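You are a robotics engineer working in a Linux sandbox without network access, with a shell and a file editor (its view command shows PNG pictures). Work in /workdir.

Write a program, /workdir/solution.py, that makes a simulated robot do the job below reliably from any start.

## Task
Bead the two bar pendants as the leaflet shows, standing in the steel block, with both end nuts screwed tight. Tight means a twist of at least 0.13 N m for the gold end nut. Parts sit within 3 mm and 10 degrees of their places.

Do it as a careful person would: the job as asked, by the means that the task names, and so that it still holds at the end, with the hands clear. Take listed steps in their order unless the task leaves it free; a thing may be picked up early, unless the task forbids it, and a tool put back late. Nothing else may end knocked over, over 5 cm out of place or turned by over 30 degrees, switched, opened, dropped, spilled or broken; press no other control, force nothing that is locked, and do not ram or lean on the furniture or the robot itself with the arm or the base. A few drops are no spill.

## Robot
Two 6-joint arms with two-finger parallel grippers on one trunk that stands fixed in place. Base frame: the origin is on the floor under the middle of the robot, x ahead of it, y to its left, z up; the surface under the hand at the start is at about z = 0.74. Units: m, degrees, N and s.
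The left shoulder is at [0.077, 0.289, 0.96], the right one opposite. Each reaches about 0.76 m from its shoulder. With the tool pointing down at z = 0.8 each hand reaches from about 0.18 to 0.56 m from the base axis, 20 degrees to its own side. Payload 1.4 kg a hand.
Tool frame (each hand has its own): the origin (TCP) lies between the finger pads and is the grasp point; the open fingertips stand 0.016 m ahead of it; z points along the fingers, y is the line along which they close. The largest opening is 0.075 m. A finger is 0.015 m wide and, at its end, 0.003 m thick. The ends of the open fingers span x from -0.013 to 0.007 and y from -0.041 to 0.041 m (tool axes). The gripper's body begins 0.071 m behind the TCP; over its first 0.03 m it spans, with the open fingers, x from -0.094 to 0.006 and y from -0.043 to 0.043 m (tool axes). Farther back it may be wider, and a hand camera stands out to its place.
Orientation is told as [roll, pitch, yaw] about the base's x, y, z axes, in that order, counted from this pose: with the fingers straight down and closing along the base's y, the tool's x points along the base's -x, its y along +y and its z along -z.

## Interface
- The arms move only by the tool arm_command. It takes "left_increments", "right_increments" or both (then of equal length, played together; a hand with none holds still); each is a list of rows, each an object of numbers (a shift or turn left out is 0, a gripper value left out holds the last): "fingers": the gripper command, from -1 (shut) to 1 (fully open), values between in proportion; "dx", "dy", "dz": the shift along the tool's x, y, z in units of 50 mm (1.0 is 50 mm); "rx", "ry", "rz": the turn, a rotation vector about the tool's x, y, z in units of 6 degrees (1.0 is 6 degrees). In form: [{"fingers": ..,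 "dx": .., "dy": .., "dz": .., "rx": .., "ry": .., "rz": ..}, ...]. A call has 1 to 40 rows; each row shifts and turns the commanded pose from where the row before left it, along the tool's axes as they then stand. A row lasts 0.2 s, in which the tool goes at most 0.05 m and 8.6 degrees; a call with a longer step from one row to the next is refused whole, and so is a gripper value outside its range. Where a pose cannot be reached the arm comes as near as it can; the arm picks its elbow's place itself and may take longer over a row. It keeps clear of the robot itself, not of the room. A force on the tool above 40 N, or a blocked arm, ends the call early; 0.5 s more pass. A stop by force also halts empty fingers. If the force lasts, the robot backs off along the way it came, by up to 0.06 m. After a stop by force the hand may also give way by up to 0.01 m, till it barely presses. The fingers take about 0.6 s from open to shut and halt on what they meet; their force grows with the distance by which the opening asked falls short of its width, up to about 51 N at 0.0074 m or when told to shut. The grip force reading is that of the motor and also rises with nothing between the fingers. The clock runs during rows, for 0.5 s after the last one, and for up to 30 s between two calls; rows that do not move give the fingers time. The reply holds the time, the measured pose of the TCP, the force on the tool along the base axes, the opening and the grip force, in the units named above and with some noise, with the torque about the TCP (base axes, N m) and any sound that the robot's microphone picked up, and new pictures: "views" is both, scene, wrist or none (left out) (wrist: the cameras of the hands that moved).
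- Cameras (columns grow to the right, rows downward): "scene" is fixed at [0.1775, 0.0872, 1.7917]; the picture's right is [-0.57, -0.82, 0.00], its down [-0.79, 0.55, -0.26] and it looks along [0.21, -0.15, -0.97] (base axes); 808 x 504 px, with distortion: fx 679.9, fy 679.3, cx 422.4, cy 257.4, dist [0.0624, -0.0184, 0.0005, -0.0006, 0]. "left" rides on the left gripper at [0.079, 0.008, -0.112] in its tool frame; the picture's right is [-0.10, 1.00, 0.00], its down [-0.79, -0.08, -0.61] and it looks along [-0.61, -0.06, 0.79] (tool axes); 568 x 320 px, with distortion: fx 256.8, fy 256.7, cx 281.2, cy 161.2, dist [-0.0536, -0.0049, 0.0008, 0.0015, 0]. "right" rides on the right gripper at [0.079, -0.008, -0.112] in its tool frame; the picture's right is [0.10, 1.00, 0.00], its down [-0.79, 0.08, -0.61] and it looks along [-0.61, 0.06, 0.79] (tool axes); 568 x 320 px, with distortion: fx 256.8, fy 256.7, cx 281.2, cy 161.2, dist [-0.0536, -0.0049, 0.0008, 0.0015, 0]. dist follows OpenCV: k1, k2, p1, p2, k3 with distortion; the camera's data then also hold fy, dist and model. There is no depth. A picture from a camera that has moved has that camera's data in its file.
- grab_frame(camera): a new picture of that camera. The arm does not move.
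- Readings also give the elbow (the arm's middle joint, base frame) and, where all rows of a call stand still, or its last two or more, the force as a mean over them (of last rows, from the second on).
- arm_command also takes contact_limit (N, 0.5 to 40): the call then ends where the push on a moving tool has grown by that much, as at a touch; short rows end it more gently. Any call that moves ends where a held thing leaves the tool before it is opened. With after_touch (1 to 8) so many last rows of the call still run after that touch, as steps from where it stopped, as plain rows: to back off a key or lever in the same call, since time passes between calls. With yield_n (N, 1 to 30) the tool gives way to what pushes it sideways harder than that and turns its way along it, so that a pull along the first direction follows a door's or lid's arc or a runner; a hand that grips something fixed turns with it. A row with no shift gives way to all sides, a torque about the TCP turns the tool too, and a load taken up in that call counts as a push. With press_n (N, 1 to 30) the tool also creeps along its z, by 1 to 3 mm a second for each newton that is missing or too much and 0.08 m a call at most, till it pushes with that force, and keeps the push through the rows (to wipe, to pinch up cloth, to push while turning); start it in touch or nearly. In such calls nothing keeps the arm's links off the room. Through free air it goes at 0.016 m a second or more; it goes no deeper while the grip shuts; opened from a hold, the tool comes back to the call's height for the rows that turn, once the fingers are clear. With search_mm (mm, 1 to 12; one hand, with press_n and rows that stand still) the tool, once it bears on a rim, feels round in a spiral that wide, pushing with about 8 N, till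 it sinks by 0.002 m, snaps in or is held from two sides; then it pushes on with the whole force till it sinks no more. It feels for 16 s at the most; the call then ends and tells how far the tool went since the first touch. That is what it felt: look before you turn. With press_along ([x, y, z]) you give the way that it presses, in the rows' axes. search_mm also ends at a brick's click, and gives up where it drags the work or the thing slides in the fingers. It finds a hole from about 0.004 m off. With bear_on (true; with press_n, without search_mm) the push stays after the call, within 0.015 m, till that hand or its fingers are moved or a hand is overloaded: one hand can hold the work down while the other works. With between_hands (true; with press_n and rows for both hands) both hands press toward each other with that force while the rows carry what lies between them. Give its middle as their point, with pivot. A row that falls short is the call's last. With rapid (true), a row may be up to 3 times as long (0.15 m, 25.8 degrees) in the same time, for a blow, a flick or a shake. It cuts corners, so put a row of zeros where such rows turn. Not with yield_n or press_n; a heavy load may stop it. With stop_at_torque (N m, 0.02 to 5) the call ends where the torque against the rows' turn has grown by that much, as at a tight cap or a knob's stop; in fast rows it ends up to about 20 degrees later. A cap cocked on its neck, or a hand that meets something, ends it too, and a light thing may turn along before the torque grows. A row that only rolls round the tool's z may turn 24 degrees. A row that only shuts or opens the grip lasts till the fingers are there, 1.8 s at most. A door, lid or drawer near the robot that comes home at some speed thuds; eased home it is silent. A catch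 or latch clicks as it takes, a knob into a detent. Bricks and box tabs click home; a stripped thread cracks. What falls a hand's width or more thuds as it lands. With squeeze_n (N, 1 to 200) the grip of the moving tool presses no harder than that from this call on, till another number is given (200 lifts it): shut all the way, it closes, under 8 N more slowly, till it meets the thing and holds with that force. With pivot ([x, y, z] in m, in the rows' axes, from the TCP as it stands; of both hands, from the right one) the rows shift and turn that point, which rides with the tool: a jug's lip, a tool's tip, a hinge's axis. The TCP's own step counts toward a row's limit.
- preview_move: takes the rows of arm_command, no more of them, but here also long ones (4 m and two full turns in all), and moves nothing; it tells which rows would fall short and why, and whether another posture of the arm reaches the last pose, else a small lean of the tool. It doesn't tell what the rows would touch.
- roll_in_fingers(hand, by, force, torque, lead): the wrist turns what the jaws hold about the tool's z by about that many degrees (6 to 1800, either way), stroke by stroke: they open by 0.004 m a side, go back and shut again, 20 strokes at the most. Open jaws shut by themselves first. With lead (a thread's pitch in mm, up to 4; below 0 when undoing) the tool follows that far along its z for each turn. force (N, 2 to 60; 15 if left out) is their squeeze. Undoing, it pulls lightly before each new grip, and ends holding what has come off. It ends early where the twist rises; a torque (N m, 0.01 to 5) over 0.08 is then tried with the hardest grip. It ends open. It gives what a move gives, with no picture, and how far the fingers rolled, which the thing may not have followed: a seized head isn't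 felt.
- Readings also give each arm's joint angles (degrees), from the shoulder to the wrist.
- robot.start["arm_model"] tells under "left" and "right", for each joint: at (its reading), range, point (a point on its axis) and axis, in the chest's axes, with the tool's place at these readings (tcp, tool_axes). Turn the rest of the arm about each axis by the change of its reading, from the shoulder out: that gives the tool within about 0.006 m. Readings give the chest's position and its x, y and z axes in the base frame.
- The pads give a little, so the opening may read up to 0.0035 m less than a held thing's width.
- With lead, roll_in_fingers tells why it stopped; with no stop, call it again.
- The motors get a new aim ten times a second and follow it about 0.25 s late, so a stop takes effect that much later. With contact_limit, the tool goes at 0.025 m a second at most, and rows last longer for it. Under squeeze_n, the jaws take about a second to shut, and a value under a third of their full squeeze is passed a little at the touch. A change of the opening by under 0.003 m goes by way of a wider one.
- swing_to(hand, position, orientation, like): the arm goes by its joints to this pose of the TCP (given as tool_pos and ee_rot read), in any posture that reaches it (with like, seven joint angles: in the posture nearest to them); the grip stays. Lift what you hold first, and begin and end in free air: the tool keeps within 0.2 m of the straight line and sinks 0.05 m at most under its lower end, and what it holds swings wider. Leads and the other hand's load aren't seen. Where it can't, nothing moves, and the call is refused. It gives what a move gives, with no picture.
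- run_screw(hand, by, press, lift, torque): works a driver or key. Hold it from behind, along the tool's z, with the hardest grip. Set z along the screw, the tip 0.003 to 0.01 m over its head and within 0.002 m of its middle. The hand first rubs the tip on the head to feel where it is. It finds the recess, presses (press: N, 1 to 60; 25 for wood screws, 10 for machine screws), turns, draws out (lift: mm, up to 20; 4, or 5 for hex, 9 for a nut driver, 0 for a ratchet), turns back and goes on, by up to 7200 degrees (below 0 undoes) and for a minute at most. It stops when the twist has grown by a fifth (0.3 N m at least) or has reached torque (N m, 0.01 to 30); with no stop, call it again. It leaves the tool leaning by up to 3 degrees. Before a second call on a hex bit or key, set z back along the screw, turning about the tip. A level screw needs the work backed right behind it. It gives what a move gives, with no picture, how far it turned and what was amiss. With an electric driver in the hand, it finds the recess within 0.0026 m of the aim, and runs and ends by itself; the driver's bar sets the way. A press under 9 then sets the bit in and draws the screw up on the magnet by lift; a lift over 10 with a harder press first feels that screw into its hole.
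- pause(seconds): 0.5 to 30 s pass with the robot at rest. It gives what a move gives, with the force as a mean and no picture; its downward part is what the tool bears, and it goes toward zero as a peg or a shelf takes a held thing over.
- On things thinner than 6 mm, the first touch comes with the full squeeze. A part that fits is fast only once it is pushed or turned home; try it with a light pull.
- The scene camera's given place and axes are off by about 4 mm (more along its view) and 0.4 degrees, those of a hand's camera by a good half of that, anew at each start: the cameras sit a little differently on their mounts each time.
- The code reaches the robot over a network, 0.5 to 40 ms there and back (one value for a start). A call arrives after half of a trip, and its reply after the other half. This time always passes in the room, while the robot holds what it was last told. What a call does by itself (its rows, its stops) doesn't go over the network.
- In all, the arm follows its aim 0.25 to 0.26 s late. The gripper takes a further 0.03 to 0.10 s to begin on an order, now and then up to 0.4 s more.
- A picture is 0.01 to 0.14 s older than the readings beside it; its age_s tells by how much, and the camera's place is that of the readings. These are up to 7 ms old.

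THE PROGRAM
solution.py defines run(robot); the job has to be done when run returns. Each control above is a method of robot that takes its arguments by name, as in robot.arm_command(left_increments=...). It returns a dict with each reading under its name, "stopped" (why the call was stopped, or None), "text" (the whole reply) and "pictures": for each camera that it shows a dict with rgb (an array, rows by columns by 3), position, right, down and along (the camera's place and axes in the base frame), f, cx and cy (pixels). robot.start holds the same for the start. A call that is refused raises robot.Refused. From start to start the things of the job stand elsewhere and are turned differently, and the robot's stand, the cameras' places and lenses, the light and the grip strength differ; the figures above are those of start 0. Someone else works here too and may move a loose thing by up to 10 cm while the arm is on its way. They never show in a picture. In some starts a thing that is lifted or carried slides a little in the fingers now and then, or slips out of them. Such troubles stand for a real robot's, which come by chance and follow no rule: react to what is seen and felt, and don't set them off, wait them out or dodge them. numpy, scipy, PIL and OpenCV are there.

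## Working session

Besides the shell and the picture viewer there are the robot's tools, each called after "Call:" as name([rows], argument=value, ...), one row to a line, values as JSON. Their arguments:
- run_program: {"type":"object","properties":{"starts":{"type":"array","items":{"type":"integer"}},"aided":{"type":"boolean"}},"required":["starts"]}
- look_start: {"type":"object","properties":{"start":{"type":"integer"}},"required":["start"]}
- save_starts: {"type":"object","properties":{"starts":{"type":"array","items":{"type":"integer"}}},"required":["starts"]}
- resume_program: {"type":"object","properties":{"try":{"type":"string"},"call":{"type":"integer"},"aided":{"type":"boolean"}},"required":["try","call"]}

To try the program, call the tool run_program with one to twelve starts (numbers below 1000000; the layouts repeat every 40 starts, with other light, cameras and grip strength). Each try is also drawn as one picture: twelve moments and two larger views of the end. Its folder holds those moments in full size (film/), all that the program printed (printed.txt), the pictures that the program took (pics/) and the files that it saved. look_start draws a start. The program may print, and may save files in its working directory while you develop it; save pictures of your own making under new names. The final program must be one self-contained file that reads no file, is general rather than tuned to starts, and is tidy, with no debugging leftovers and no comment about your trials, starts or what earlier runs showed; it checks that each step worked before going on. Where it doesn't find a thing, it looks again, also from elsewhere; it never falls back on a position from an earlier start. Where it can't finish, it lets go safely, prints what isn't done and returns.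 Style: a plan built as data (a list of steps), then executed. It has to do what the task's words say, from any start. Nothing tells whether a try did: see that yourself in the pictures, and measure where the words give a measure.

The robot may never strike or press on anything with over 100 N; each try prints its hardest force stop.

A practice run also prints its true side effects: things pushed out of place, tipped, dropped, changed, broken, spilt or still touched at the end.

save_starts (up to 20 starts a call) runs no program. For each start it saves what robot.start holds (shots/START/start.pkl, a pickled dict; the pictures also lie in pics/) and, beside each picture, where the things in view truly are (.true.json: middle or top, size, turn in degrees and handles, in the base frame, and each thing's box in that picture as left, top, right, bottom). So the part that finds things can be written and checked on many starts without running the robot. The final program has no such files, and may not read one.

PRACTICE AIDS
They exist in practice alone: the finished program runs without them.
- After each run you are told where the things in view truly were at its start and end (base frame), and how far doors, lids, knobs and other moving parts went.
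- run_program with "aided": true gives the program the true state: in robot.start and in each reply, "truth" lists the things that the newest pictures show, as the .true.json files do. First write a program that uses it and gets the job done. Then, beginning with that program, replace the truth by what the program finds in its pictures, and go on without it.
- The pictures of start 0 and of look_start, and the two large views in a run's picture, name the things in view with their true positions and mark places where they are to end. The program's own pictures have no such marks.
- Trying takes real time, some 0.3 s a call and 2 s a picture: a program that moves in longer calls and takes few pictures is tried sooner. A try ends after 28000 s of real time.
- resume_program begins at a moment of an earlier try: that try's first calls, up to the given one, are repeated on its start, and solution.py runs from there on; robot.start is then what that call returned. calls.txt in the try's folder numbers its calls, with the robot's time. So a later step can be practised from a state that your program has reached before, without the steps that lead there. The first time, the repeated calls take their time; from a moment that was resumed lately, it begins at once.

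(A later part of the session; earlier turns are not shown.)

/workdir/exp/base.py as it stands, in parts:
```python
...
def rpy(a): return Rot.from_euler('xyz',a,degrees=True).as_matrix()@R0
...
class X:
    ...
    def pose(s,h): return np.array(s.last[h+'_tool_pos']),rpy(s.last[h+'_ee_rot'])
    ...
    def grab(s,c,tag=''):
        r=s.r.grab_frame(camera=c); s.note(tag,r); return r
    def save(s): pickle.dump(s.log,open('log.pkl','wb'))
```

```bash
cd /workdir/runs/004_start0; ls . pics film; cut -c1-260 printed.txt | head -100; head -5 calls.txt | cut -c1-300
```

```text
.:
calls.txt
film
film.png
log.pkl
pics
printed.txt
solution.py

film:
00_0s.png
01_5s.png
02_10s.png
03_16s.png
04_21s.png
05_27s.png
06_27s.png
07_32s.png
08_38s.png
09_44s.png
10_52s.png
11_53s.png

pics:
000_left.json
000_left.png
000_right.json
000_right.png
000_scene.json
000_scene.png
002_right.json
002_right.png
002_scene.json
002_scene.png
003_right.json
003_right.png
004_right.json
004_right.png
005_right.json
005_right.png
006_right.json
006_right.png
008_right.json
008_right.png
009_right.json
009_right.png
010_right.json
010_right.png
011_right.json
011_right.png
013_right.json
013_right.png
014_right.json
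014_right.png
l away left t 1.9 cmd [0.3  0.3  0.95] [0. 0. 0.] read [0.3004, 0.3005, 0.9487] [0.3, 0.4, 0.0] F [2.1, -0.9, 1.3] M [0.04, 0.04, 0.02] op 0.0752 0.0 
t: 1.9
left_tool_pos: [0.3004, 0.3005, 0.9487]
left_ee_rot: [0.3, 0.4, 0.0]
left_force: [2.1, -0.9, 1.3]
left_moment: [0.04, 0.04, 0.02]
left_opening: 0.0752
left_grip_force: 0.0
left_joint angles: [0.1, 3.5, 0.0, 108.2, 68.7, 90.3, 0.1]
left_elbow: [0.0957, 0.2984, 1.2271]
right_tool_pos: [0.2603, -0.4684, 0.9737]
right_ee_rot: [-0.6, 0.1, -0.4]
right_force: [0.3, -1.0, 0.1]
right_moment: [0.01, 0.01, 0.0]
right_opening: 0.0751
right_grip_force: 0.1
right_joint angles: [-34.4, 5.1, 0.0, 100.7, 73.9, 90.5, -34.0]
right_elbow: [0.0965, -0.3256, 1.2206]
left joints allow a turn about the tool's z of: [120.0, -120.0]
chest position: [0.0002, 0.0002, 0.9599]
chest axes: [[1.0, 0.0, 0.0], [0.0, 1.0, 0.0], [0.0, 0.0, 1.0]]
dict_keys(['stopped', 'text', 't', 'left_tool_pos', 'left_ee_rot', 'left_force', 'left_moment', 'left_opening', 'left_grip_force', 'left_joint angles', 'left_elbow', 'right_tool_pos', 'right_ee_rot', 'right_force', 'right_moment', 'right_opening', 'right_grip_
a right t 4.8 cmd [ 0.4  -0.2   0.95] [0. 0. 0.] read [0.3966, -0.2019, 0.9522] [0.3, -0.1, 0.0] F [-3.7, -1.0, -1.1] M [0.0, -0.03, 0.01] op 0.0751 0.0 
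b right t 6.3 cmd [ 0.485 -0.03   0.9  ] [0. 0. 0.] read [0.4527, -0.089, 0.9161] [-0.1, 1.0, 0.0] F [4.1, 1.1, 1.3] M [0.06, 0.05, 0.06] op 0.0751 0.0 
c right t 7.2 cmd [ 0.485 -0.03   0.85 ] [0. 0. 0.] read [0.4549, -0.0877, 0.8693] [0.7, -0.7, 0.0] F [-2.5, -2.0, 0.6] M [0.03, 0.03, -0.02] op 0.0751 0.0 
d right t 8.1 cmd [ 0.485 -0.03   0.815] [0. 0. 0.] read [0.4588, -0.086, 0.8388] [0.8, -0.9, 0.0] F [-2.2, -1.2, 0.3] M [-0.01, 0.0, 0.04] op 0.0751 0.1 
e right t 9.8 cmd [ 0.485 -0.03   0.88 ] [0. 0. 0.] read [0.4529, -0.0886, 0.8825] [-0.3, 1.4, 0.0] F [1.4, 1.1, -1.6] M [0.02, 0.01, 0.02] op 0.0147 0.0 
f right t 12.0 cmd [ 0.525 -0.17   0.88 ] [0. 0. 0.] read [0.4903, -0.2255, 0.8876] [-0.1, 1.1, -0.2] F [1.0, 1.1, -0.8] M [0.05, -0.02, -0.04] op 0.0002 39.4 
g right t 13.3 cmd [ 0.525 -0.17   0.86 ] [0. 0. 0.] read [0.4935, -0.2249, 0.8737] [0.1, 0.0, -0.2] F [1.3, 1.1, 0.6] M [0.05, 0.02, -0.01] op 0.0381 0.1 
h right t 14.6 cmd [ 0.424 -0.139  0.86 ] [0. 0. 0.] read [0.3906, -0.1971, 0.8697] [0.0, 0.6, -0.2] F [3.5, -0.6, -0.4] M [0.01, 0.01, 0.04] op 0.0381 0.0 
i right t 15.7 cmd [ 0.424 -0.139  0.79 ] [0. 0. 0.] read [0.3957, -0.1964, 0.8107] [0.4, -0.8, -0.2] F [-0.5, 0.5, 1.2] M [-0.02, 0.05, 0.0] op 0.0381 0.0 
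j right t 16.7 cmd [ 0.406 -0.088  0.79 ] [0. 0. 0.] read [0.3764, -0.1452, 0.809] [0.5, -0.5, 0.0] F [-1.3, -1.3, 1.7] M [0.01, 0.01, 0.04] op 0.0381 0.1 
taken
dict_keys(['stopped', 'text', 'taken', 'truth', 'pictures'])
sx right t 17.4 cmd [ 0.4065 -0.088   0.79  ] [0. 0. 0.] read [0.3762, -0.1453, 0.8082] [0.5, -0.4, 0.0] F [-1.6, -0.7, 0.7] M [0.0, 0.0, 0.03] op 0.0381 0.0 
sx right t 18.1 cmd [ 0.407 -0.088  0.79 ] [0. 0. 0.] read [0.3762, -0.1453, 0.8082] [0.5, -0.4, 0.0] F [-0.8, -0.4, 0.4] M [0.05, -0.01, 0.05] op 0.0381 0.0 
sx right t 18.8 cmd [ 0.4075 -0.088   0.79  ] [0. 0. 0.] read [0.376, -0.1452, 0.8077] [0.5, -0.3, 0.1] F [-1.9, -1.4, 0.2] M [0.0, 0.02, -0.02] op 0.0381 0.0 
sx right t 19.5 cmd [ 0.408 -0.088  0.79 ] [0. 0. 0.] read [0.3764, -0.1452, 0.8079] [0.5, -0.4, 0.0] F [-1.5, -1.2, 0.3] M [0.01, 0.02, 0.0] op 0.0381 0.1 
sx right t 20.2 cmd [ 0.4085 -0.088   0.79  ] [0. 0. 0.] read [0.3769, -0.1449, 0.8083] [0.5, -0.5, 0.0] F [-1.7, -1.8, 0.1] M [0.02, -0.01, 0.02] op 0.0381 0.0 
sx right t 21.0 cmd [ 0.409 -0.088  0.79 ] [0. 0. 0.] read [0.3775, -0.1449, 0.8071] [0.5, -0.4, 0.0] F [-2.3, -1.2, 0.3] M [0.01, 0.0, -0.01] op 0.0381 0.1 
sx right t 21.7 cmd [ 0.408 -0.088  0.79 ] [0. 0. 0.] read [0.3775, -0.1449, 0.8071] [0.5, -0.4, 0.0] F [-1.6, -1.6, 0.9] M [0.0, -0.02, 0.0] op 0.0381 0.0 
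sx right t 22.4 cmd [ 0.407 -0.088  0.79 ] [0. 0. 0.] read [0.3774, -0.1448, 0.8071] [0.5, -0.4, 0.0] F [-2.3, -1.0, 0.1] M [0.02, 0.02, 0.01] op 0.0381 0.0 
sx right t 23.1 cmd [ 0.406 -0.088  0.79 ] [0. 0. 0.] read [0.3773, -0.1447, 0.8071] [0.5, -0.4, 0.1] F [0.9, -0.2, 0.1] M [0.03, 0.04, -0.02] op 0.0381 0.0 
sx right t 23.8 cmd [ 0.405 -0.088  0.79 ] [0. 0. 0.] read [0.3773, -0.1448, 0.8071] [0.5, -0.4, 0.1] F [0.4, -0.3, 0.7] M [0.02, 0.02, -0.01] op 0.0381 0.1 
sx right t 24.5 cmd [ 0.404 -0.088  0.79 ] [0. 0. 0.] read [0.3763, -0.145, 0.8069] [0.4, -0.3, 0.1] F [1.2, 0.6, 0.2] M [-0.01, 0.01, 0.03] op 0.0381 0.1 
sx right t 25.2 cmd [ 0.403 -0.088  0.79 ] [0. 0. 0.] read [0.375, -0.1456, 0.8058] [0.3, -0.1, 0.1] F [1.4, 0.6, -0.3] M [0.02, 0.0, 0.01] op 0.0381 0.1 
sx right t 25.9 cmd [ 0.402 -0.088  0.79 ] [0. 0. 0.] read [0.3729, -0.1464, 0.8048] [0.2, 0.2, 0.1] F [3.2, 0.9, 0.4] M [0.02, 0.04, 0.01] op 0.0381 0.0 
sx right t 26.6 cmd [ 0.401 -0.088  0.79 ] [0. 0. 0.] read [0.3712, -0.1466, 0.8041] [0.2, 0.4, 0.1] F [2.3, -0.7, 0.4] M [0.02, 0.0, 0.03] op 0.0381 0.0 
sx right t 27.4 cmd [ 0.4   -0.088  0.79 ] [0. 0. 0.] read [0.3698, -0.146, 0.8034] [0.1, 0.5, 0.1] F [0.5, 0.2, 0.3] M [0.03, 0.05, 0.03] op 0.0381 0.0 
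sx right t 28.1 cmd [ 0.399 -0.088  0.79 ] [0. 0. 0.] read [0.3696, -0.1462, 0.8031] [0.1, 0.5, 0.1] F [0.9, 0.4, 0.1] M [0.02, -0.01, 0.03] op 0.0381 0.1 
sy right t 28.8 cmd [ 0.399 -0.087  0.79 ] [0. 0. 0.] read [0.3694, -0.1453, 0.8029] [0.1, 0.5, 0.0] F [1.2, 0.3, 0.0] M [0.02, 0.03, 0.05] op 0.0381 0.1 
sy right t 29.5 cmd [ 0.399 -0.086  0.79 ] [0. 0. 0.] read [0.3691, -0.1448, 0.803] [0.1, 0.5, 0.0] F [2.9, 2.2, -0.1] M [0.04, 0.04, 0.07] op 0.0381 0.1 
sy right t 30.2 cmd [ 0.399 -0.085  0.79 ] [0. 0. 0.] read [0.3686, -0.1439, 0.8029] [0.1, 0.5, 0.0] F [-0.6, 0.6, 0.4] M [0.03, -0.01, 0.02] op 0.0381 0.1 
sy right t 30.9 cmd [ 0.399 -0.084  0.79 ] [0. 0. 0.] read [0.3682, -0.1428, 0.8032] [0.1, 0.5, 0.0] F [0.9, -0.1, 0.2] M [0.02, -0.02, 0.01] op 0.0381 0.0 
sy right t 31.6 cmd [ 0.399 -0.083  0.79 ] [0. 0. 0.] read [0.3679, -0.1416, 0.8031] [0.1, 0.5, 0.1] F [0.0, 0.0, 0.5] M [0.0, 0.0, 0.02] op 0.0381 0.0 
sy right t 32.3 cmd [ 0.399 -0.082  0.79 ] [0. 0. 0.] read [0.3673, -0.1407, 0.8031] [0.1, 0.5, 0.1] F [0.7, 1.0, -1.0] M [0.03, 0.01, 0.02] op 0.0381 0.0 
sy right t 33.0 cmd [ 0.399 -0.081  0.79 ] [0. 0. 0.] read [0.3673, -0.1405, 0.8031] [0.1, 0.5, 0.1] F [0.9, -0.2, -1.8] M [0.02, 0.0, 0.01] op 0.0381 0.0 
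sy right t 33.8 cmd [ 0.399 -0.08   0.79 ] [0. 0. 0.] read [0.3667, -0.1392, 0.803] [0.1, 0.5, 0.1] F [-0.1, -1.0, -0.5] M [0.02, -0.01, 0.04] op 0.0381 0.1 
sy right t 34.5 cmd [ 0.399 -0.081  0.79 ] [0. 0. 0.] read [0.3669, -0.1395, 0.803] [0.1, 0.4, 0.1] F [1.1, 0.2, -0.9] M [-0.02, -0.02, 0.03] op 0.0381 0.2 
sy right t 35.2 cmd [ 0.399 -0.082  0.79 ] [0. 0. 0.] read [0.3675, -0.1406, 0.8031] [0.1, 0.4, -0.1] F [0.7, -0.8, -0.6] M [0.01, -0.02, -0.01] op 0.0381 0.0 
sy right t 35.9 cmd [ 0.399 -0.083  0.79 ] [0. 0. 0.] read [0.3672, -0.1401, 0.8032] [0.1, 0.4, 0.0] F [0.7, 0.0, -0.2] M [0.02, 0.02, -0.02] op 0.0381 0.0 
sy right t 36.6 cmd [ 0.399 -0.084  0.79 ] [0. 0. 0.] read [0.3672, -0.1401, 0.8032] [0.1, 0.4, 0.0] F [0.8, 0.6, 0.5] M [0.01, 0.02, -0.02] op 0.0381 0.1 
sy right t 37.3 cmd [ 0.399 -0.085  0.79 ] [0. 0. 0.] read [0.3676, -0.1408, 0.8032] [0.1, 0.4, -0.1] F [0.8, 1.2, -1.1] M [0.03, 0.02, -0.04] op 0.0381 0.1 
sy right t 38.0 cmd [ 0.399 -0.086  0.79 ] [0. 0. 0.] read [0.3677, -0.1409, 0.8032] [0.1, 0.4, -0.1] F [0.5, -0.2, 0.0] M [-0.02, 0.0, -0.04] op 0.0381 0.2 
sy right t 38.7 cmd [ 0.399 -0.087  0.79 ] [0. 0. 0.] read [0.3678, -0.1412, 0.8033] [0.1, 0.4, 0.0] F [1.3, 2.1, -0.6] M [0.0, 0.01, -0.05] op 0.0381 0.0 
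sy right t 39.5 cmd [ 0.399 -0.088  0.79 ] [0. 0. 0.] read [0.3681, -0.1422, 0.8035] [0.1, 0.4, 0.0] F [2.0, 2.1, 0.1] M [0.0, 0.04, -0.04] op 0.0381 0.1 
sy right t 40.2 cmd [ 0.399 -0.089  0.79 ] [0. 0. 0.] read [0.3673, -0.1429, 0.8029] [0.1, 0.5, 0.0] F [2.0, 0.5, -1.3] M [0.06, -0.02, 0.01] op 0.0381 0.1 
sy right t 40.9 cmd [ 0.399 -0.09   0.79 ] [0. 0. 0.] read [0.3677, -0.1441, 0.8027] [0.1, 0.5, -0.1] F [2.9, 1.7, 0.0] M [0.05, 0.01, -0.03] op 0.0381 0.0 
sy right t 41.6 cmd [ 0.399 -0.091  0.79 ] [0. 0. 0.] read [0.3664, -0.1452, 0.8027] [0.0, 0.6, -0.1] F [2.4, 1.6, 0.1] M [-0.01, 0.03, 0.0] op 0.0381 0.0 
sy right t 42.3 cmd [ 0.399 -0.092  0.79 ] [0. 0. 0.] read [0.3672, -0.1464, 0.8027] [0.1, 0.5, -0.1] F [0.8, 0.9, -1.8] M [-0.03, 0.03, -0.05] op 0.0381 0.1 
sz right t 43.0 cmd [ 0.399 -0.092  0.791] [0. 0. 0.] read [0.3668, -0.1467, 0.8034] [0.1, 0.5, -0.1] F [2.5, 0.9, 0.5] M [0.03, 0.01, -0.01] op 0.0381 0.0 
sz right t 43.7 cmd [ 0.399 -0.092  0.792] [0. 0. 0.] read [0.367, -0.1465, 0.8047] [0.2, 0.3, -0.1] F [1.3, 0.9, -0.6] M [0.04, 0.02, -0.03] op 0.0381 0.1 
sz right t 44.4 cmd [ 0.399 -0.092  0.793] [0. 0. 0.] read [0.3672, -0.1468, 0.8047] [0.1, 0.3, -0.1] F [1.9, 1.6, 0.3] M [0.01, 0.0, -0.02] op 0.0381 0.1 
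sz right t 45.1 cmd [ 0.399 -0.092  0.794] [0. 0. 0.] read [0.3667, -0.1472, 0.8049] [0.1, 0.5, -0.1] F [0.6, 0.6, -1.3] M [0.05, -0.04, -0.01] op 0.0381 0.1 
sz right t 45.9 cmd [ 0.399 -0.092  0.795] [0. 0. 0.] read [0.3664, -0.1474, 0.8054] [0.1, 0.5, -0.1] F [1.4, -0.1, -0.8] M [0.02, -0.01, -0.02] op 0.0381 0.1 
sz right t 46.6 cmd [ 0.399 -0.092  0.796] [0. 0. 0.] read [0.366, -0.1476, 0.8056] [0.0, 0.6, -0.1] F [0.2, 0.7, -0.2] M [0.03, -0.01, 0.02] op 0.0381 0.0 
sz right t 47.3 cmd [ 0.399 -0.092  0.797] [0. 0. 0.] read [0.3658, -0.1476, 0.8066] [0.0, 0.6, -0.1] F [0.9, 0.2, -0.2] M [0.01, -0.02, -0.04] op 0.0381 0.0 
sz right t 48.0 cmd [ 0.399 -0.092  0.798] [0. 0. 0.] read [0.3651, -0.1482, 0.807] [0.0, 0.8, -0.1] F [0.4, 0.7, -1.1] M [0.04, -0.01, -0.04] op 0.0381 0.0 
pause right t 51.5 cmd [ 0.399 -0.092  0.798] [0. 0. 0.] read [0.3654, -0.1482, 0.8073] [0.0, 0.7, -0.1] F [0.8, -0.5, -1.1] M [0.04, -0.03, -0.02] op 0.0381 0.1 
up right t 53.4 cmd [ 0.4  -0.2   0.95] [0. 0. 0.] read [0.368, -0.2553, 0.9597] [0.0, 0.7, 0.0] F [0.6, 0.7, -1.1] M [0.04, -0.03, 0.0] op 0.0381 0.0 
1 1.9 s arm_command
2 4.8 s arm_command
3 6.3 s arm_command
4 7.2 s arm_command
5 8.1 s arm_command
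```

```bash
cd /workdir/runs/004_start0; python3 - <<'E'
import pickle,cv2,numpy as np
L=pickle.load(open('log.pkl','rb'))
for tag,c,r in L:
    if tag=='b': print([l for l in r['text'].split('\n') if not l.startswith(('left_','chest'))]); print({k:v for k,v in r.items() if k not in('text','pictures','truth') and not k.startswith('left')}); print(r['truth'][:2] if isinstance(r['truth'],list) else r['truth'].keys())
ims=[]
for tag,c,r in L:
    if r.get('pictures',{}).get('right') and tag in 'abcdefghij' and tag:
        im=r['pictures']['right']['rgb'][...,::-1].copy(); cv2.putText(im,tag,(5,20),0,.8,(0,255,0),2); ims.append(im)
cv2.imwrite('../../tmp/a.png',np.vstack([np.hstack(ims[i:i+3]) for i in (0,3,6)]))
cv2.imwrite('../../tmp/b.png',cv2.resize(np.vstack([ims[6][40:260,130:430],ims[9][40:260,130:430]]),None,fx=4,fy=4,interpolation=cv2.INTER_CUBIC))
E
```

```text
['t: 6.3', 'right_tool_pos: [0.4527, -0.089, 0.9161]', 'right_ee_rot: [-0.1, 1.0, 0.0]', 'right_force: [4.1, 1.1, 1.3]', 'right_moment: [0.06, 0.05, 0.06]', 'right_opening: 0.0751', 'right_grip_force: 0.0', 'right_joint angles: [25.7, 57.5, 0.0, 34.0, 89.5, 89.7, 25.7]', 'right_elbow: [0.2771, -0.1966, 1.1011]', 'right hand out of reach, approached as far as the arm can: row 5 (row 5: joint 4 at its end (1 is at the shoulder); short by 0.01 m and 0.0 degrees)', "right joints allow a turn about the tool's z of: [90.0, -10.0]"]
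{'stopped': None, 't': 6.3, 'right_tool_pos': [0.4527, -0.089, 0.9161], 'right_ee_rot': [-0.1, 1.0, 0.0], 'right_force': [4.1, 1.1, 1.3], 'right_moment': [0.06, 0.05, 0.06], 'right_opening': 0.0751, 'right_grip_force': 0.0, 'right_joint angles': [25.7, 57.5, 0.0, 34.0, 89.5, 89.7, 25.7], 'right_elbow': [0.2771, -0.1966, 1.1011], 'right hand out of reach, approached as far as the arm can': 'row 5 (row 5: joint 4 at its end (1 is at the shoulder); short by 0.01 m and 0.0 degrees)', "right joints allow a turn about the tool's z of": [90.0, -10.0], 'chest position': [0.0002, 0.0002, 0.9599], 'chest axes': [[1.0, 0.0, 0.0], [0.0, 1.0, 0.0], [0.0, 0.0, 1.0]]}
[{'name': 'gold pendant bar', 'centre': [0.525, -0.17, 0.79], 'size': [0.014, 0.014, 0.076], 'yaw': -90.0, 'tilt': 0, 'foot_top_z': [0.752, 0.828]}, {'name': 'red bead', 'centre': [0.317, -0.056, 0.746], 'size': [0.015, 0.015, 0.012], 'yaw': 160.0, 'tilt': 0, 'foot_top_z': [0.74, 0.752]}]
```

View /workdir/tmp/a.png

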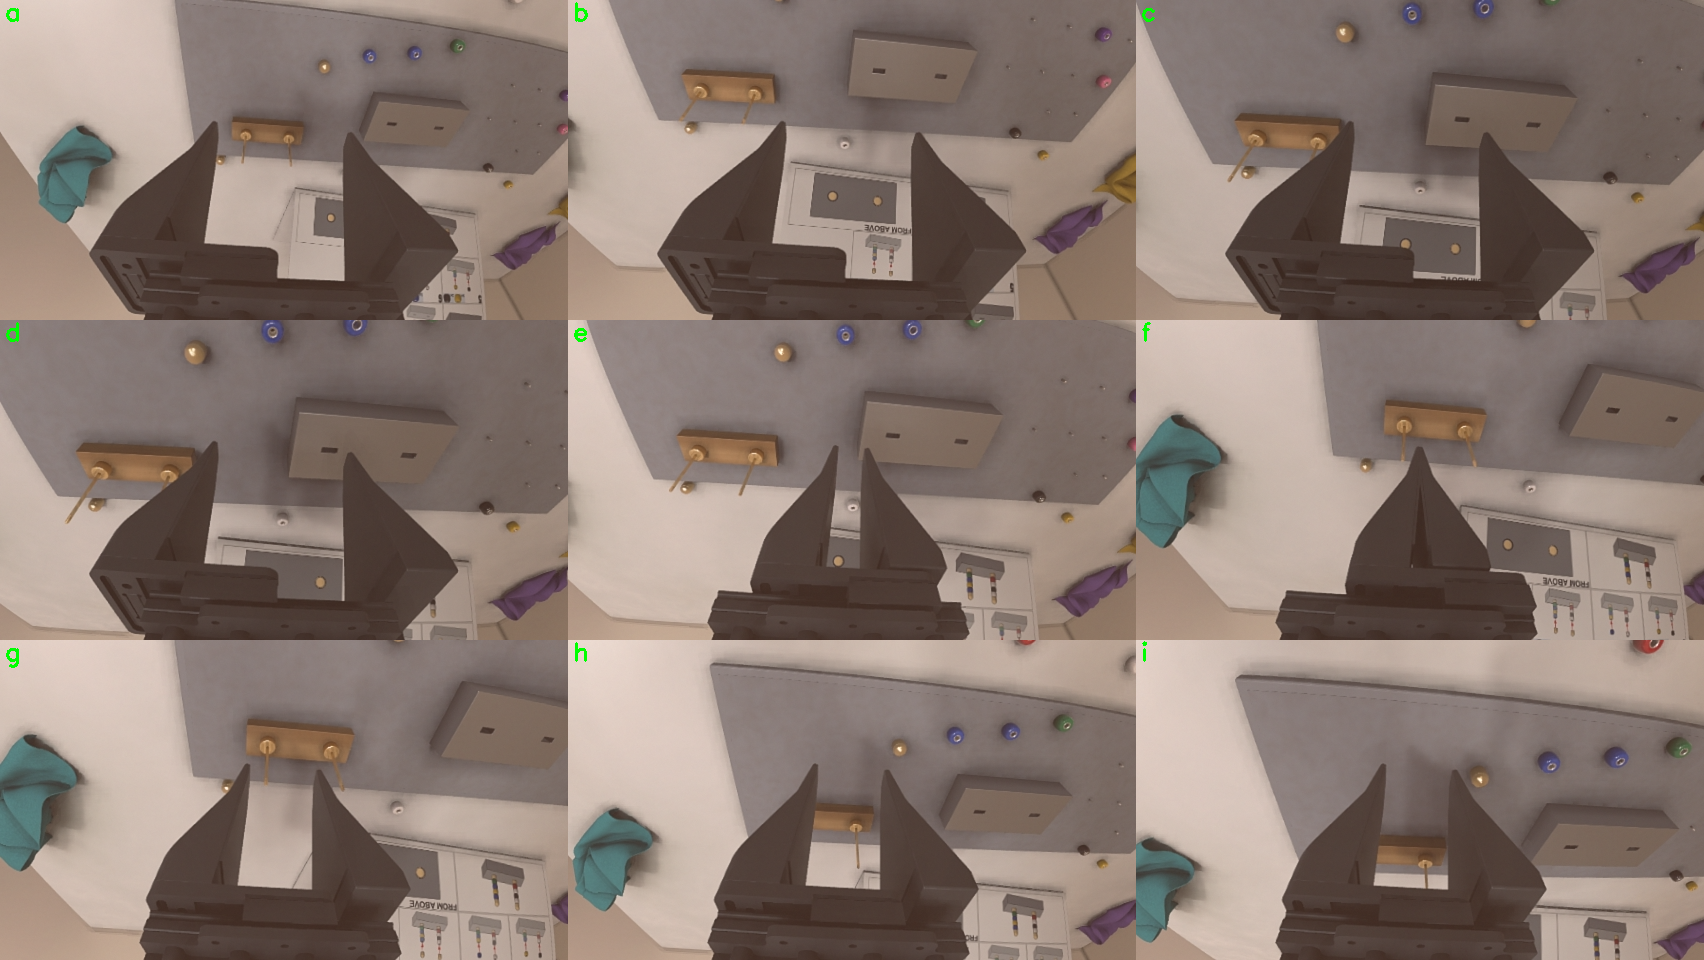

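```bash
cd /workdir; python3 - <<'E'
import pickle,numpy as np
np.set_printoptions(precision=4,suppress=True,linewidth=150)
from scipy.spatial.transform import Rotation as Rot
for s in (0,1,2,7):
  d=pickle.load(open(f'shots/{s}/start.pkl','rb'))
  for h in ('left','right'):
    m=d['arm_model'][h]
    # bring to zero-ish config
    P=np.array(m['point']);A=np.array(m['axis']);at=np.array(m['at']);tcp=np.array(m['tcp']);T=np.array(m['tool_axes']).T
    q=np.array([0,0,0,90,90,90,0.])
    P=P.copy();A=A.copy()
    for i in range(7):
        if i==2: continue
        R=Rot.from_rotvec(A[i]/np.linalg.norm(A[i])*np.radians(q[i]-at[i])).as_matrix()
        for j in range(i+1,7): P[j]=P[i]+R@(P[j]-P[i]);A[j]=R@A[j]
        tcp=P[i]+R@(tcp-P[i]);T=R@T
    if s==0: print(h);print(np.hstack([P,A]))
    c=d['pictures'][h]
    R0=np.diag([-1.,1,-1]);Rt=Rot.from_euler('xyz',d[h+'_ee_rot'],degrees=True).as_matrix()@R0
    print(s,h,tcp,T.round(3).ravel(),'cam',Rt.T@(c['position']-d[h+'_tool_pos']),Rt.T@c['along'],Rt.T@c['right'],c['f'],c['cx'],c['cy'],c['dist'][:2])
E
```

```text
left
[[ 0.06    0.3    -0.0409  0.      0.     -1.    ]
 [ 0.08    0.3    -0.      0.      1.      0.    ]
 [ 0.08    0.3    -0.      0.      0.      0.    ]
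 [ 0.08    0.3     0.264   0.      1.     -0.    ]
 [ 0.325   0.3     0.324   0.      1.     -0.    ]
 [ 0.3645  0.3     0.25    1.     -0.     -0.0001]
 [ 0.3249  0.3     0.2147 -0.      0.      1.    ]]
0 left [0.2809 0.3    0.0837] [-1.  0.  0.  0.  1. -0.  0. -0. -1.] cam [ 0.079   0.0081 -0.1128] [-0.6081 -0.0612  0.7915] [-0.0997  0.9951  0.0003] 256.8 281.2 161.2 [-0.0536 -0.0049]
right
[[ 0.06   -0.3    -0.0409  0.      0.      1.    ]
 [ 0.08   -0.3     0.     -0.      1.      0.    ]
 [ 0.08   -0.3     0.      0.      0.      0.    ]
 [ 0.08   -0.3     0.264  -0.      1.      0.    ]
 [ 0.325  -0.3     0.324  -0.      1.      0.    ]
 [ 0.3645 -0.3     0.25   -1.     -0.     -0.    ]
 [ 0.325  -0.3     0.2147 -0.     -0.0001 -1.0001]]
0 right [ 0.281  -0.3     0.0837] [-1. -0. -0. -0.  1. -0. -0. -0. -1.] cam [ 0.0796 -0.0074 -0.112 ] [-0.6083  0.0578  0.7916] [0.0953 0.9954 0.0005] 256.8 281.2 161.2 [-0.0536 -0.0049]
1 left [0.281  0.3001 0.0837] [-1. -0. -0. -0.  1.  0.  0. -0. -1.] cam [ 0.0801  0.0077 -0.1124] [-0.6091 -0.0585  0.791 ] [-0.0969  0.9953 -0.001 ] 256.8 281.2 161.2 [-0.0536 -0.0049]
1 right [ 0.281  -0.3     0.0837] [-1. -0. -0. -0.  1. -0.  0. -0. -1.] cam [ 0.0805 -0.0084 -0.1113] [-0.6094  0.0596  0.7907] [0.098  0.9952 0.0005] 256.8 281.2 161.2 [-0.0536 -0.0049]
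2 left [0.281  0.3    0.0837] [-1. -0.  0. -0.  1. -0. -0. -0. -1.] cam [ 0.0794  0.008  -0.1126] [-0.6097 -0.0577  0.7905] [-0.096   0.9954 -0.0014] 256.8 281.2 161.2 [-0.0536 -0.0049]
2 right [ 0.281  -0.3     0.0837] [-1. -0.  0. -0.  1. -0. -0.  0. -1.] cam [ 0.0798 -0.0075 -0.1123] [-0.6095  0.0605  0.7905] [ 0.0985  0.9951 -0.0002] 256.8 281.2 161.2 [-0.0536 -0.0049]
7 left [0.281  0.3    0.0837] [-1. -0. -0.  0.  1.  0.  0.  0. -1.] cam [ 0.0793  0.0082 -0.1125] [-0.6082 -0.0598  0.7915] [-0.0984  0.9951 -0.0005] 256.8 281.2 161.2 [-0.0536 -0.0049]
7 right [ 0.281  -0.3     0.0837] [-1. -0. -0. -0.  1.  0.  0.  0. -1.] cam [ 0.0799 -0.0074 -0.1122] [-0.6083  0.059   0.7915] [ 0.0959  0.9954 -0.0004] 256.8 281.2 161.2 [-0.0536 -0.0049]
```

View /workdir/tmp/b.png

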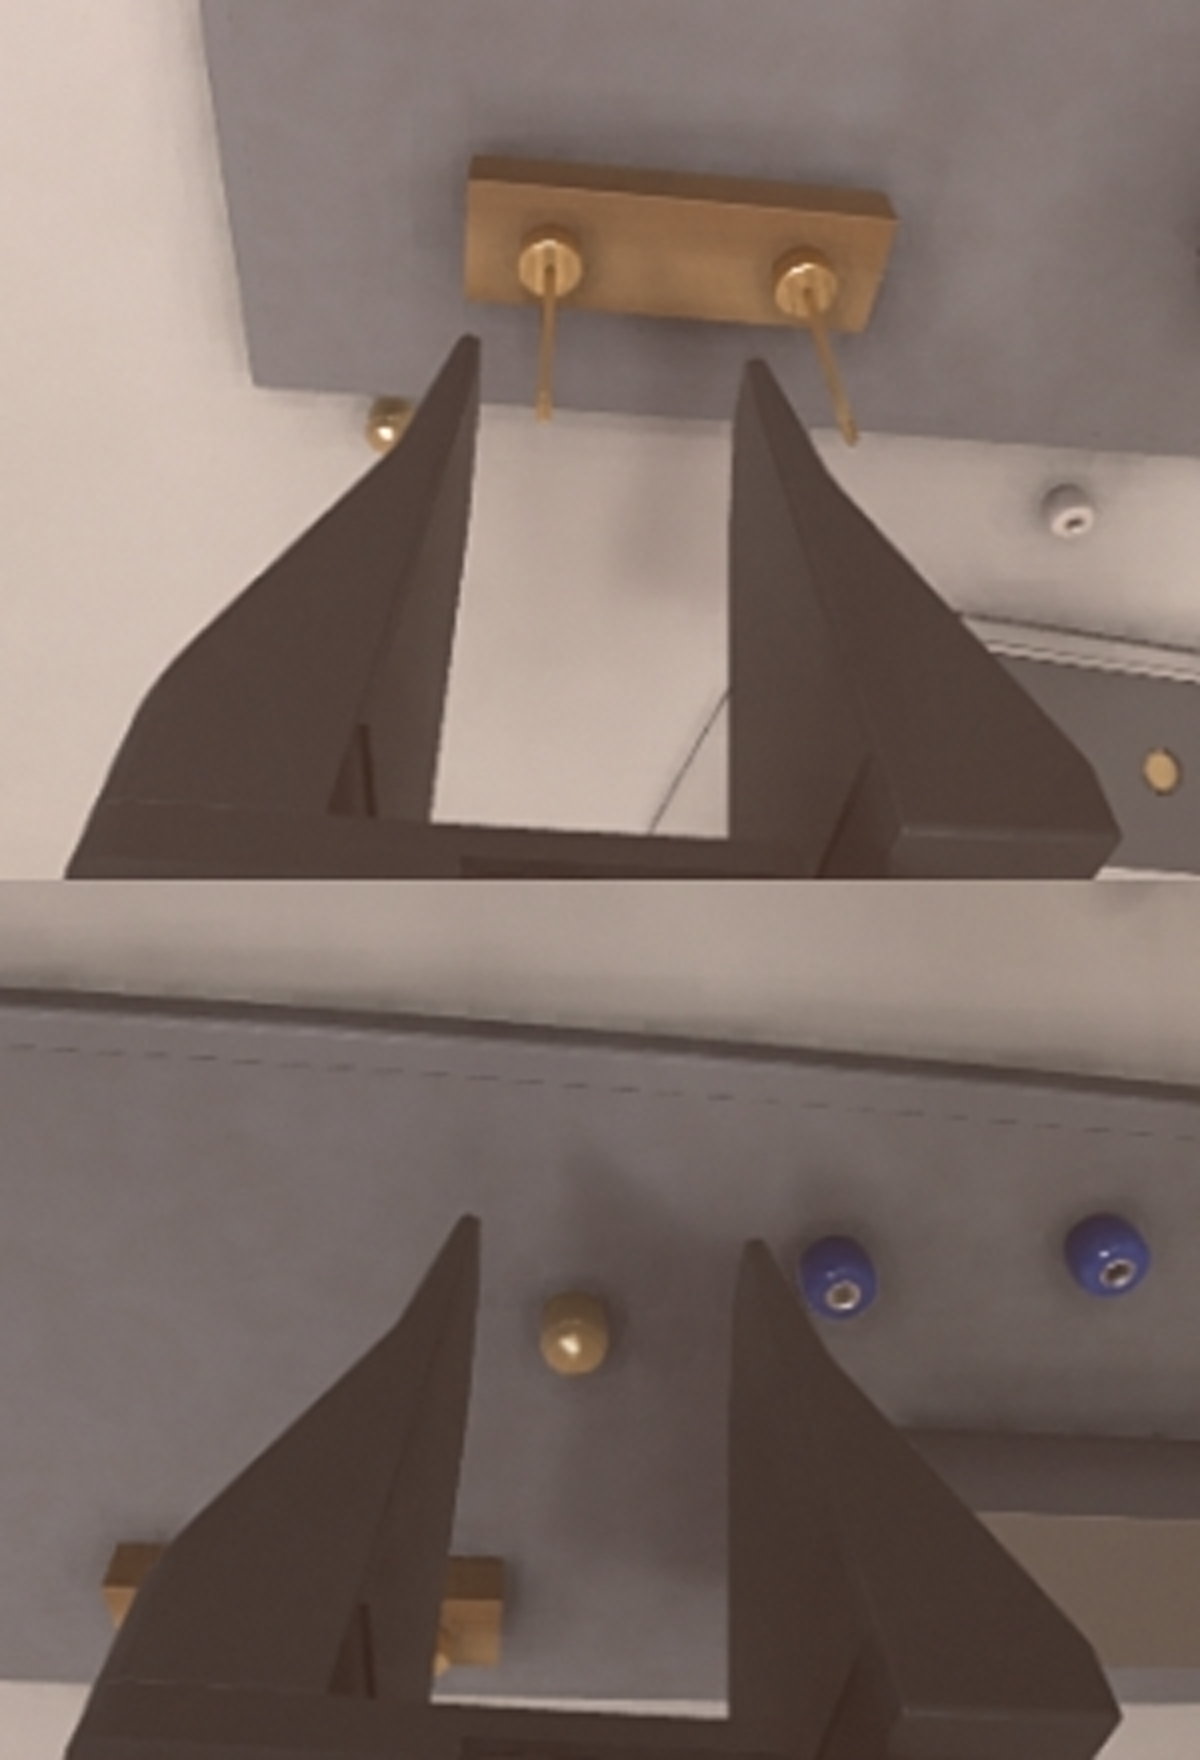

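View /workdir/runs/004_start0/film.png

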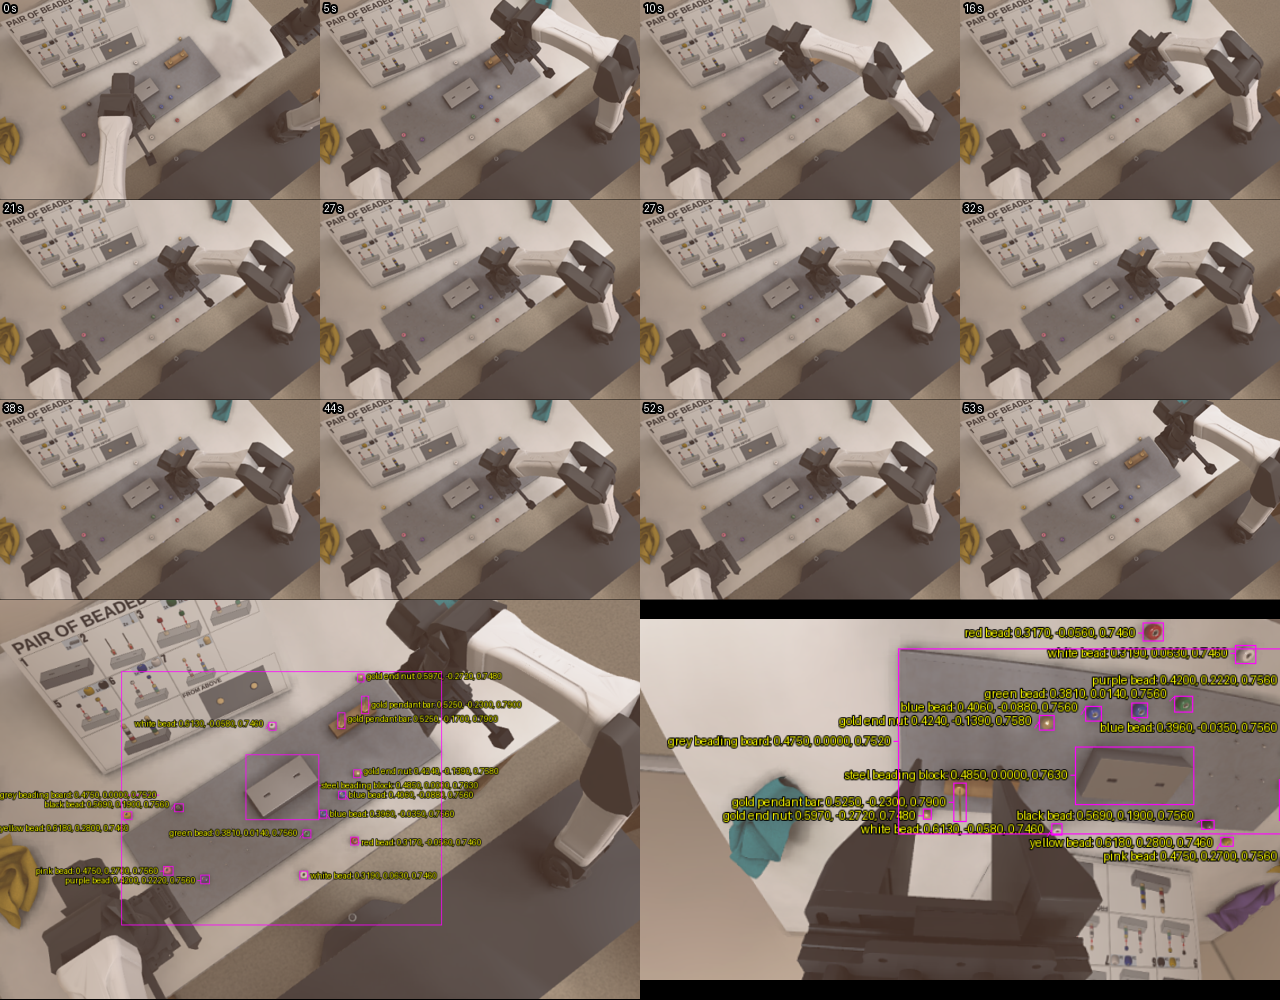

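```bash
cd /workdir; cat > exp/kin.py <<'E'
def rx(a): c,s=np.cos(a),np.sin(a); return np.array([[1,0,0],[0,c,-s],[0,s,c]])
def ry(a): c,s=np.cos(a),np.sin(a); return np.array([[c,0,s],[0,1,0],[-s,0,c]])
def rz(a): c,s=np.cos(a),np.sin(a); return np.array([[c,-s,0],[s,c,0],[0,0,1]])
BASE={'left':np.array([0.06,0.3,0.96]),'right':np.array([0.06,-0.3,0.96])}
FORE=np.array([0.245,0,0.06]); WR=np.array([0,0,-0.074]); OFF=np.array([0.044,0,0.1663])
def fk(h,q):
    R1=rz(q[0]); R2=R1@ry(q[1]); R3=R2@ry(q[2]); R4=R3@ry(q[3]); R5=R4@rx(q[4]); R=R5@rz(q[5])@R0
    return BASE[h]+R1@[0.02,0,0]+R2@[0,0,0.264]+R3@FORE+R4@WR+R@OFF,R
def ik(h,p,R):
    W=np.array(p)-R@OFF-BASE[h]; q1=np.arctan2(W[1],W[0])
    a,q5,q6=Rot.from_matrix(rz(-q1)@R@R0).as_euler('YXZ')
    J=rz(-q1)@W-ry(a)@WR-[0.02,0,0]; d=np.hypot(J[0],J[2]); L=np.linalg.norm(FORE)
    c=(d*d-0.264**2-L*L)/(2*0.264*L)
    if abs(c)>1: return None
    e=np.arccos(c); q3=e-np.arctan2(FORE[0],FORE[2]); q2=np.arctan2(J[0],J[2])-np.arctan2(L*np.sin(e),0.264+L*c)
    return np.array([q1,q2,q3,a-q2-q3,q5,q6])
LO=np.radians([-140,-88,-76,-178,-88,-118]); HI=np.radians([140,118,85,-2,88,118])
def margin(h,p,R):
    q=ik(h,p,R)
    return -99 if q is None else np.degrees(min((q-LO).min(),(HI-q).min()))
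def ori(yaw,tilt): return rz(np.radians(yaw))@ry(-np.radians(tilt))@R0
def radial(h,p): return np.degrees(np.arctan2(p[1]-BASE[h][1],p[0]-BASE[h][0]))
E
cat > tmp/t.py <<'E'
exec(open('exp/base.py').read());exec(open('exp/kin.py').read())
np.set_printoptions(precision=2,suppress=True,linewidth=150)
L=pickle.load(open('runs/004_start0/log.pkl','rb'))
for tag,c,r in L[:4]:
  for h in('left','right'):
    print(np.degrees(ik(h,r[h+'_tool_pos'],rpy(r[h+'_ee_rot']))),r[h+'_joint angles'])
for z in (0.75,0.80,0.85,0.90,0.95):
  out=[]
  for t in (0,10,15,20,30,40,50,60):
    rs=[r for r in np.arange(0.1,0.8,0.002) if margin('right',BASE['right']*[1,1,0]+[r,0,z],ori(0,t))>6]
    out.append(f't{t}: {min(rs):.3f}-{max(rs):.3f}')
  print(z,' '.join(out))
E
python3 tmp/t.py
```

```text
[-33.3   19.52  -7.21 -12.61   0.08  33.1 ] [33.3, 19.5, 0.0, 82.8, 77.5, 90.1, 33.1]
[-34.38   5.08  10.72 -16.13  -0.5   33.98] [-34.4, 5.1, 0.0, 100.7, 73.9, 90.5, -34.0]
[ -0.07   3.53  18.16 -21.29   0.3    0.07] [0.1, 3.5, 0.0, 108.2, 68.7, 90.3, 0.1]
[-34.32   5.16  10.65 -16.06  -0.55  33.92] [-34.4, 5.1, 0.0, 100.7, 73.9, 90.5, -34.0]
[ -0.07   3.47  18.29 -21.37   0.4    0.07] [0.1, 3.4, 0.0, 108.3, 68.7, 90.4, 0.1]
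[ 14.34  27.06 -12.72 -14.51   0.27 -14.34] [14.4, 27.1, 0.0, 77.2, 75.5, 89.7, 14.4]
[ -0.09   3.46  18.34 -21.39   0.4    0.09] [0.1, 3.4, 0.0, 108.3, 68.6, 90.4, 0.1]
[ 25.67  57.41 -55.87  -0.59   0.34 -25.67] [25.7, 57.5, 0.0, 34.0, 89.5, 89.7, 25.7]
0.75 t0: 0.100-0.490 t10: 0.126-0.532 t15: 0.146-0.554 t20: 0.168-0.574 t30: 0.212-0.616 t40: 0.254-0.656 t50: 0.286-0.690 t60: 0.346-0.718
0.8 t0: 0.100-0.484 t10: 0.100-0.526 t15: 0.114-0.548 t20: 0.138-0.568 t30: 0.190-0.612 t40: 0.240-0.652 t50: 0.284-0.690 t60: 0.318-0.720
0.85 t0: 0.100-0.468 t10: 0.100-0.516 t15: 0.100-0.536 t20: 0.100-0.558 t30: 0.100-0.602 t40: 0.186-0.644 t50: 0.256-0.684 t60: 0.308-0.718
0.9 t0: 0.100-0.440 t10: 0.100-0.498 t15: 0.100-0.520 t20: 0.100-0.542 t30: 0.100-0.588 t40: 0.104-0.632 t50: 0.150-0.674 t60: 0.260-0.712
0.95 t0: 0.100-0.392 t10: 0.100-0.466 t15: 0.100-0.496 t20: 0.100-0.520 t30: 0.100-0.568 t40: 0.100-0.614 t50: 0.124-0.658 t60: 0.172-0.698
```

```bash
cd /workdir; cat > exp/e2.py <<'E'
def run(robot):
    x=X(robot); x.show=lambda h,t:None
    rng=np.random.default_rng(1)
    B=np.array([t for t in robot.start['truth'] if 'block' in t['name']][0]['centre'])
    def go(h,p,R,tag='',**kw):
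        x.cmd[h]=x.pose(h)
        r=x.go(h,p,R,tag,**kw)
        for k in r:
            if 'reach' in k or 'clear' in k: print(tag,k,r[k])
        if r['stopped']: print(tag,r['stopped'])
    park={'left':[0.22,0.42,0.97],'right':[0.22,-0.42,0.97]}
    try:
        for h in park: go(h,park[h],ori(radial(h,park[h]),0))
        x.grab('scene','scene')
        for h in ('right','left'):
            n=0
            while n<16:
                p=B+[rng.uniform(-0.12,0.02),rng.uniform(-0.15,0.15),0]; p[2]=rng.uniform(0.88,0.94)
                R=ori(radial(h,p)+rng.uniform(-45,45),rng.uniform(0,40))
                if margin(h,p,R)<8: continue
                go(h,p,R,'cal_'+h,views='wrist',still=1,fingers=[1,0,-.6,-.9][n%4]); n+=1
            go(h,park[h],ori(radial(h,park[h]),0))
        go('right',[0.36,-0.08,0.92],ori(0,0),fingers=-0.6)
        go('left',[0.36,0.0,0.90],ori(-90,50),'side',views='wrist',fingers=1,still=1)
        go('left',[0.36,-0.03,0.87],ori(-90,50),'side',views='wrist',fingers=1,still=1)
        go('left',[0.36,0.03,0.95],ori(-90,50),'side',views='wrist',fingers=1,still=1)
        go('left',park['left'],ori(0,0))
    finally: x.save()
E
cat exp/base.py exp/kin.py exp/e2.py > solution.py
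```

```text
(no output)
```

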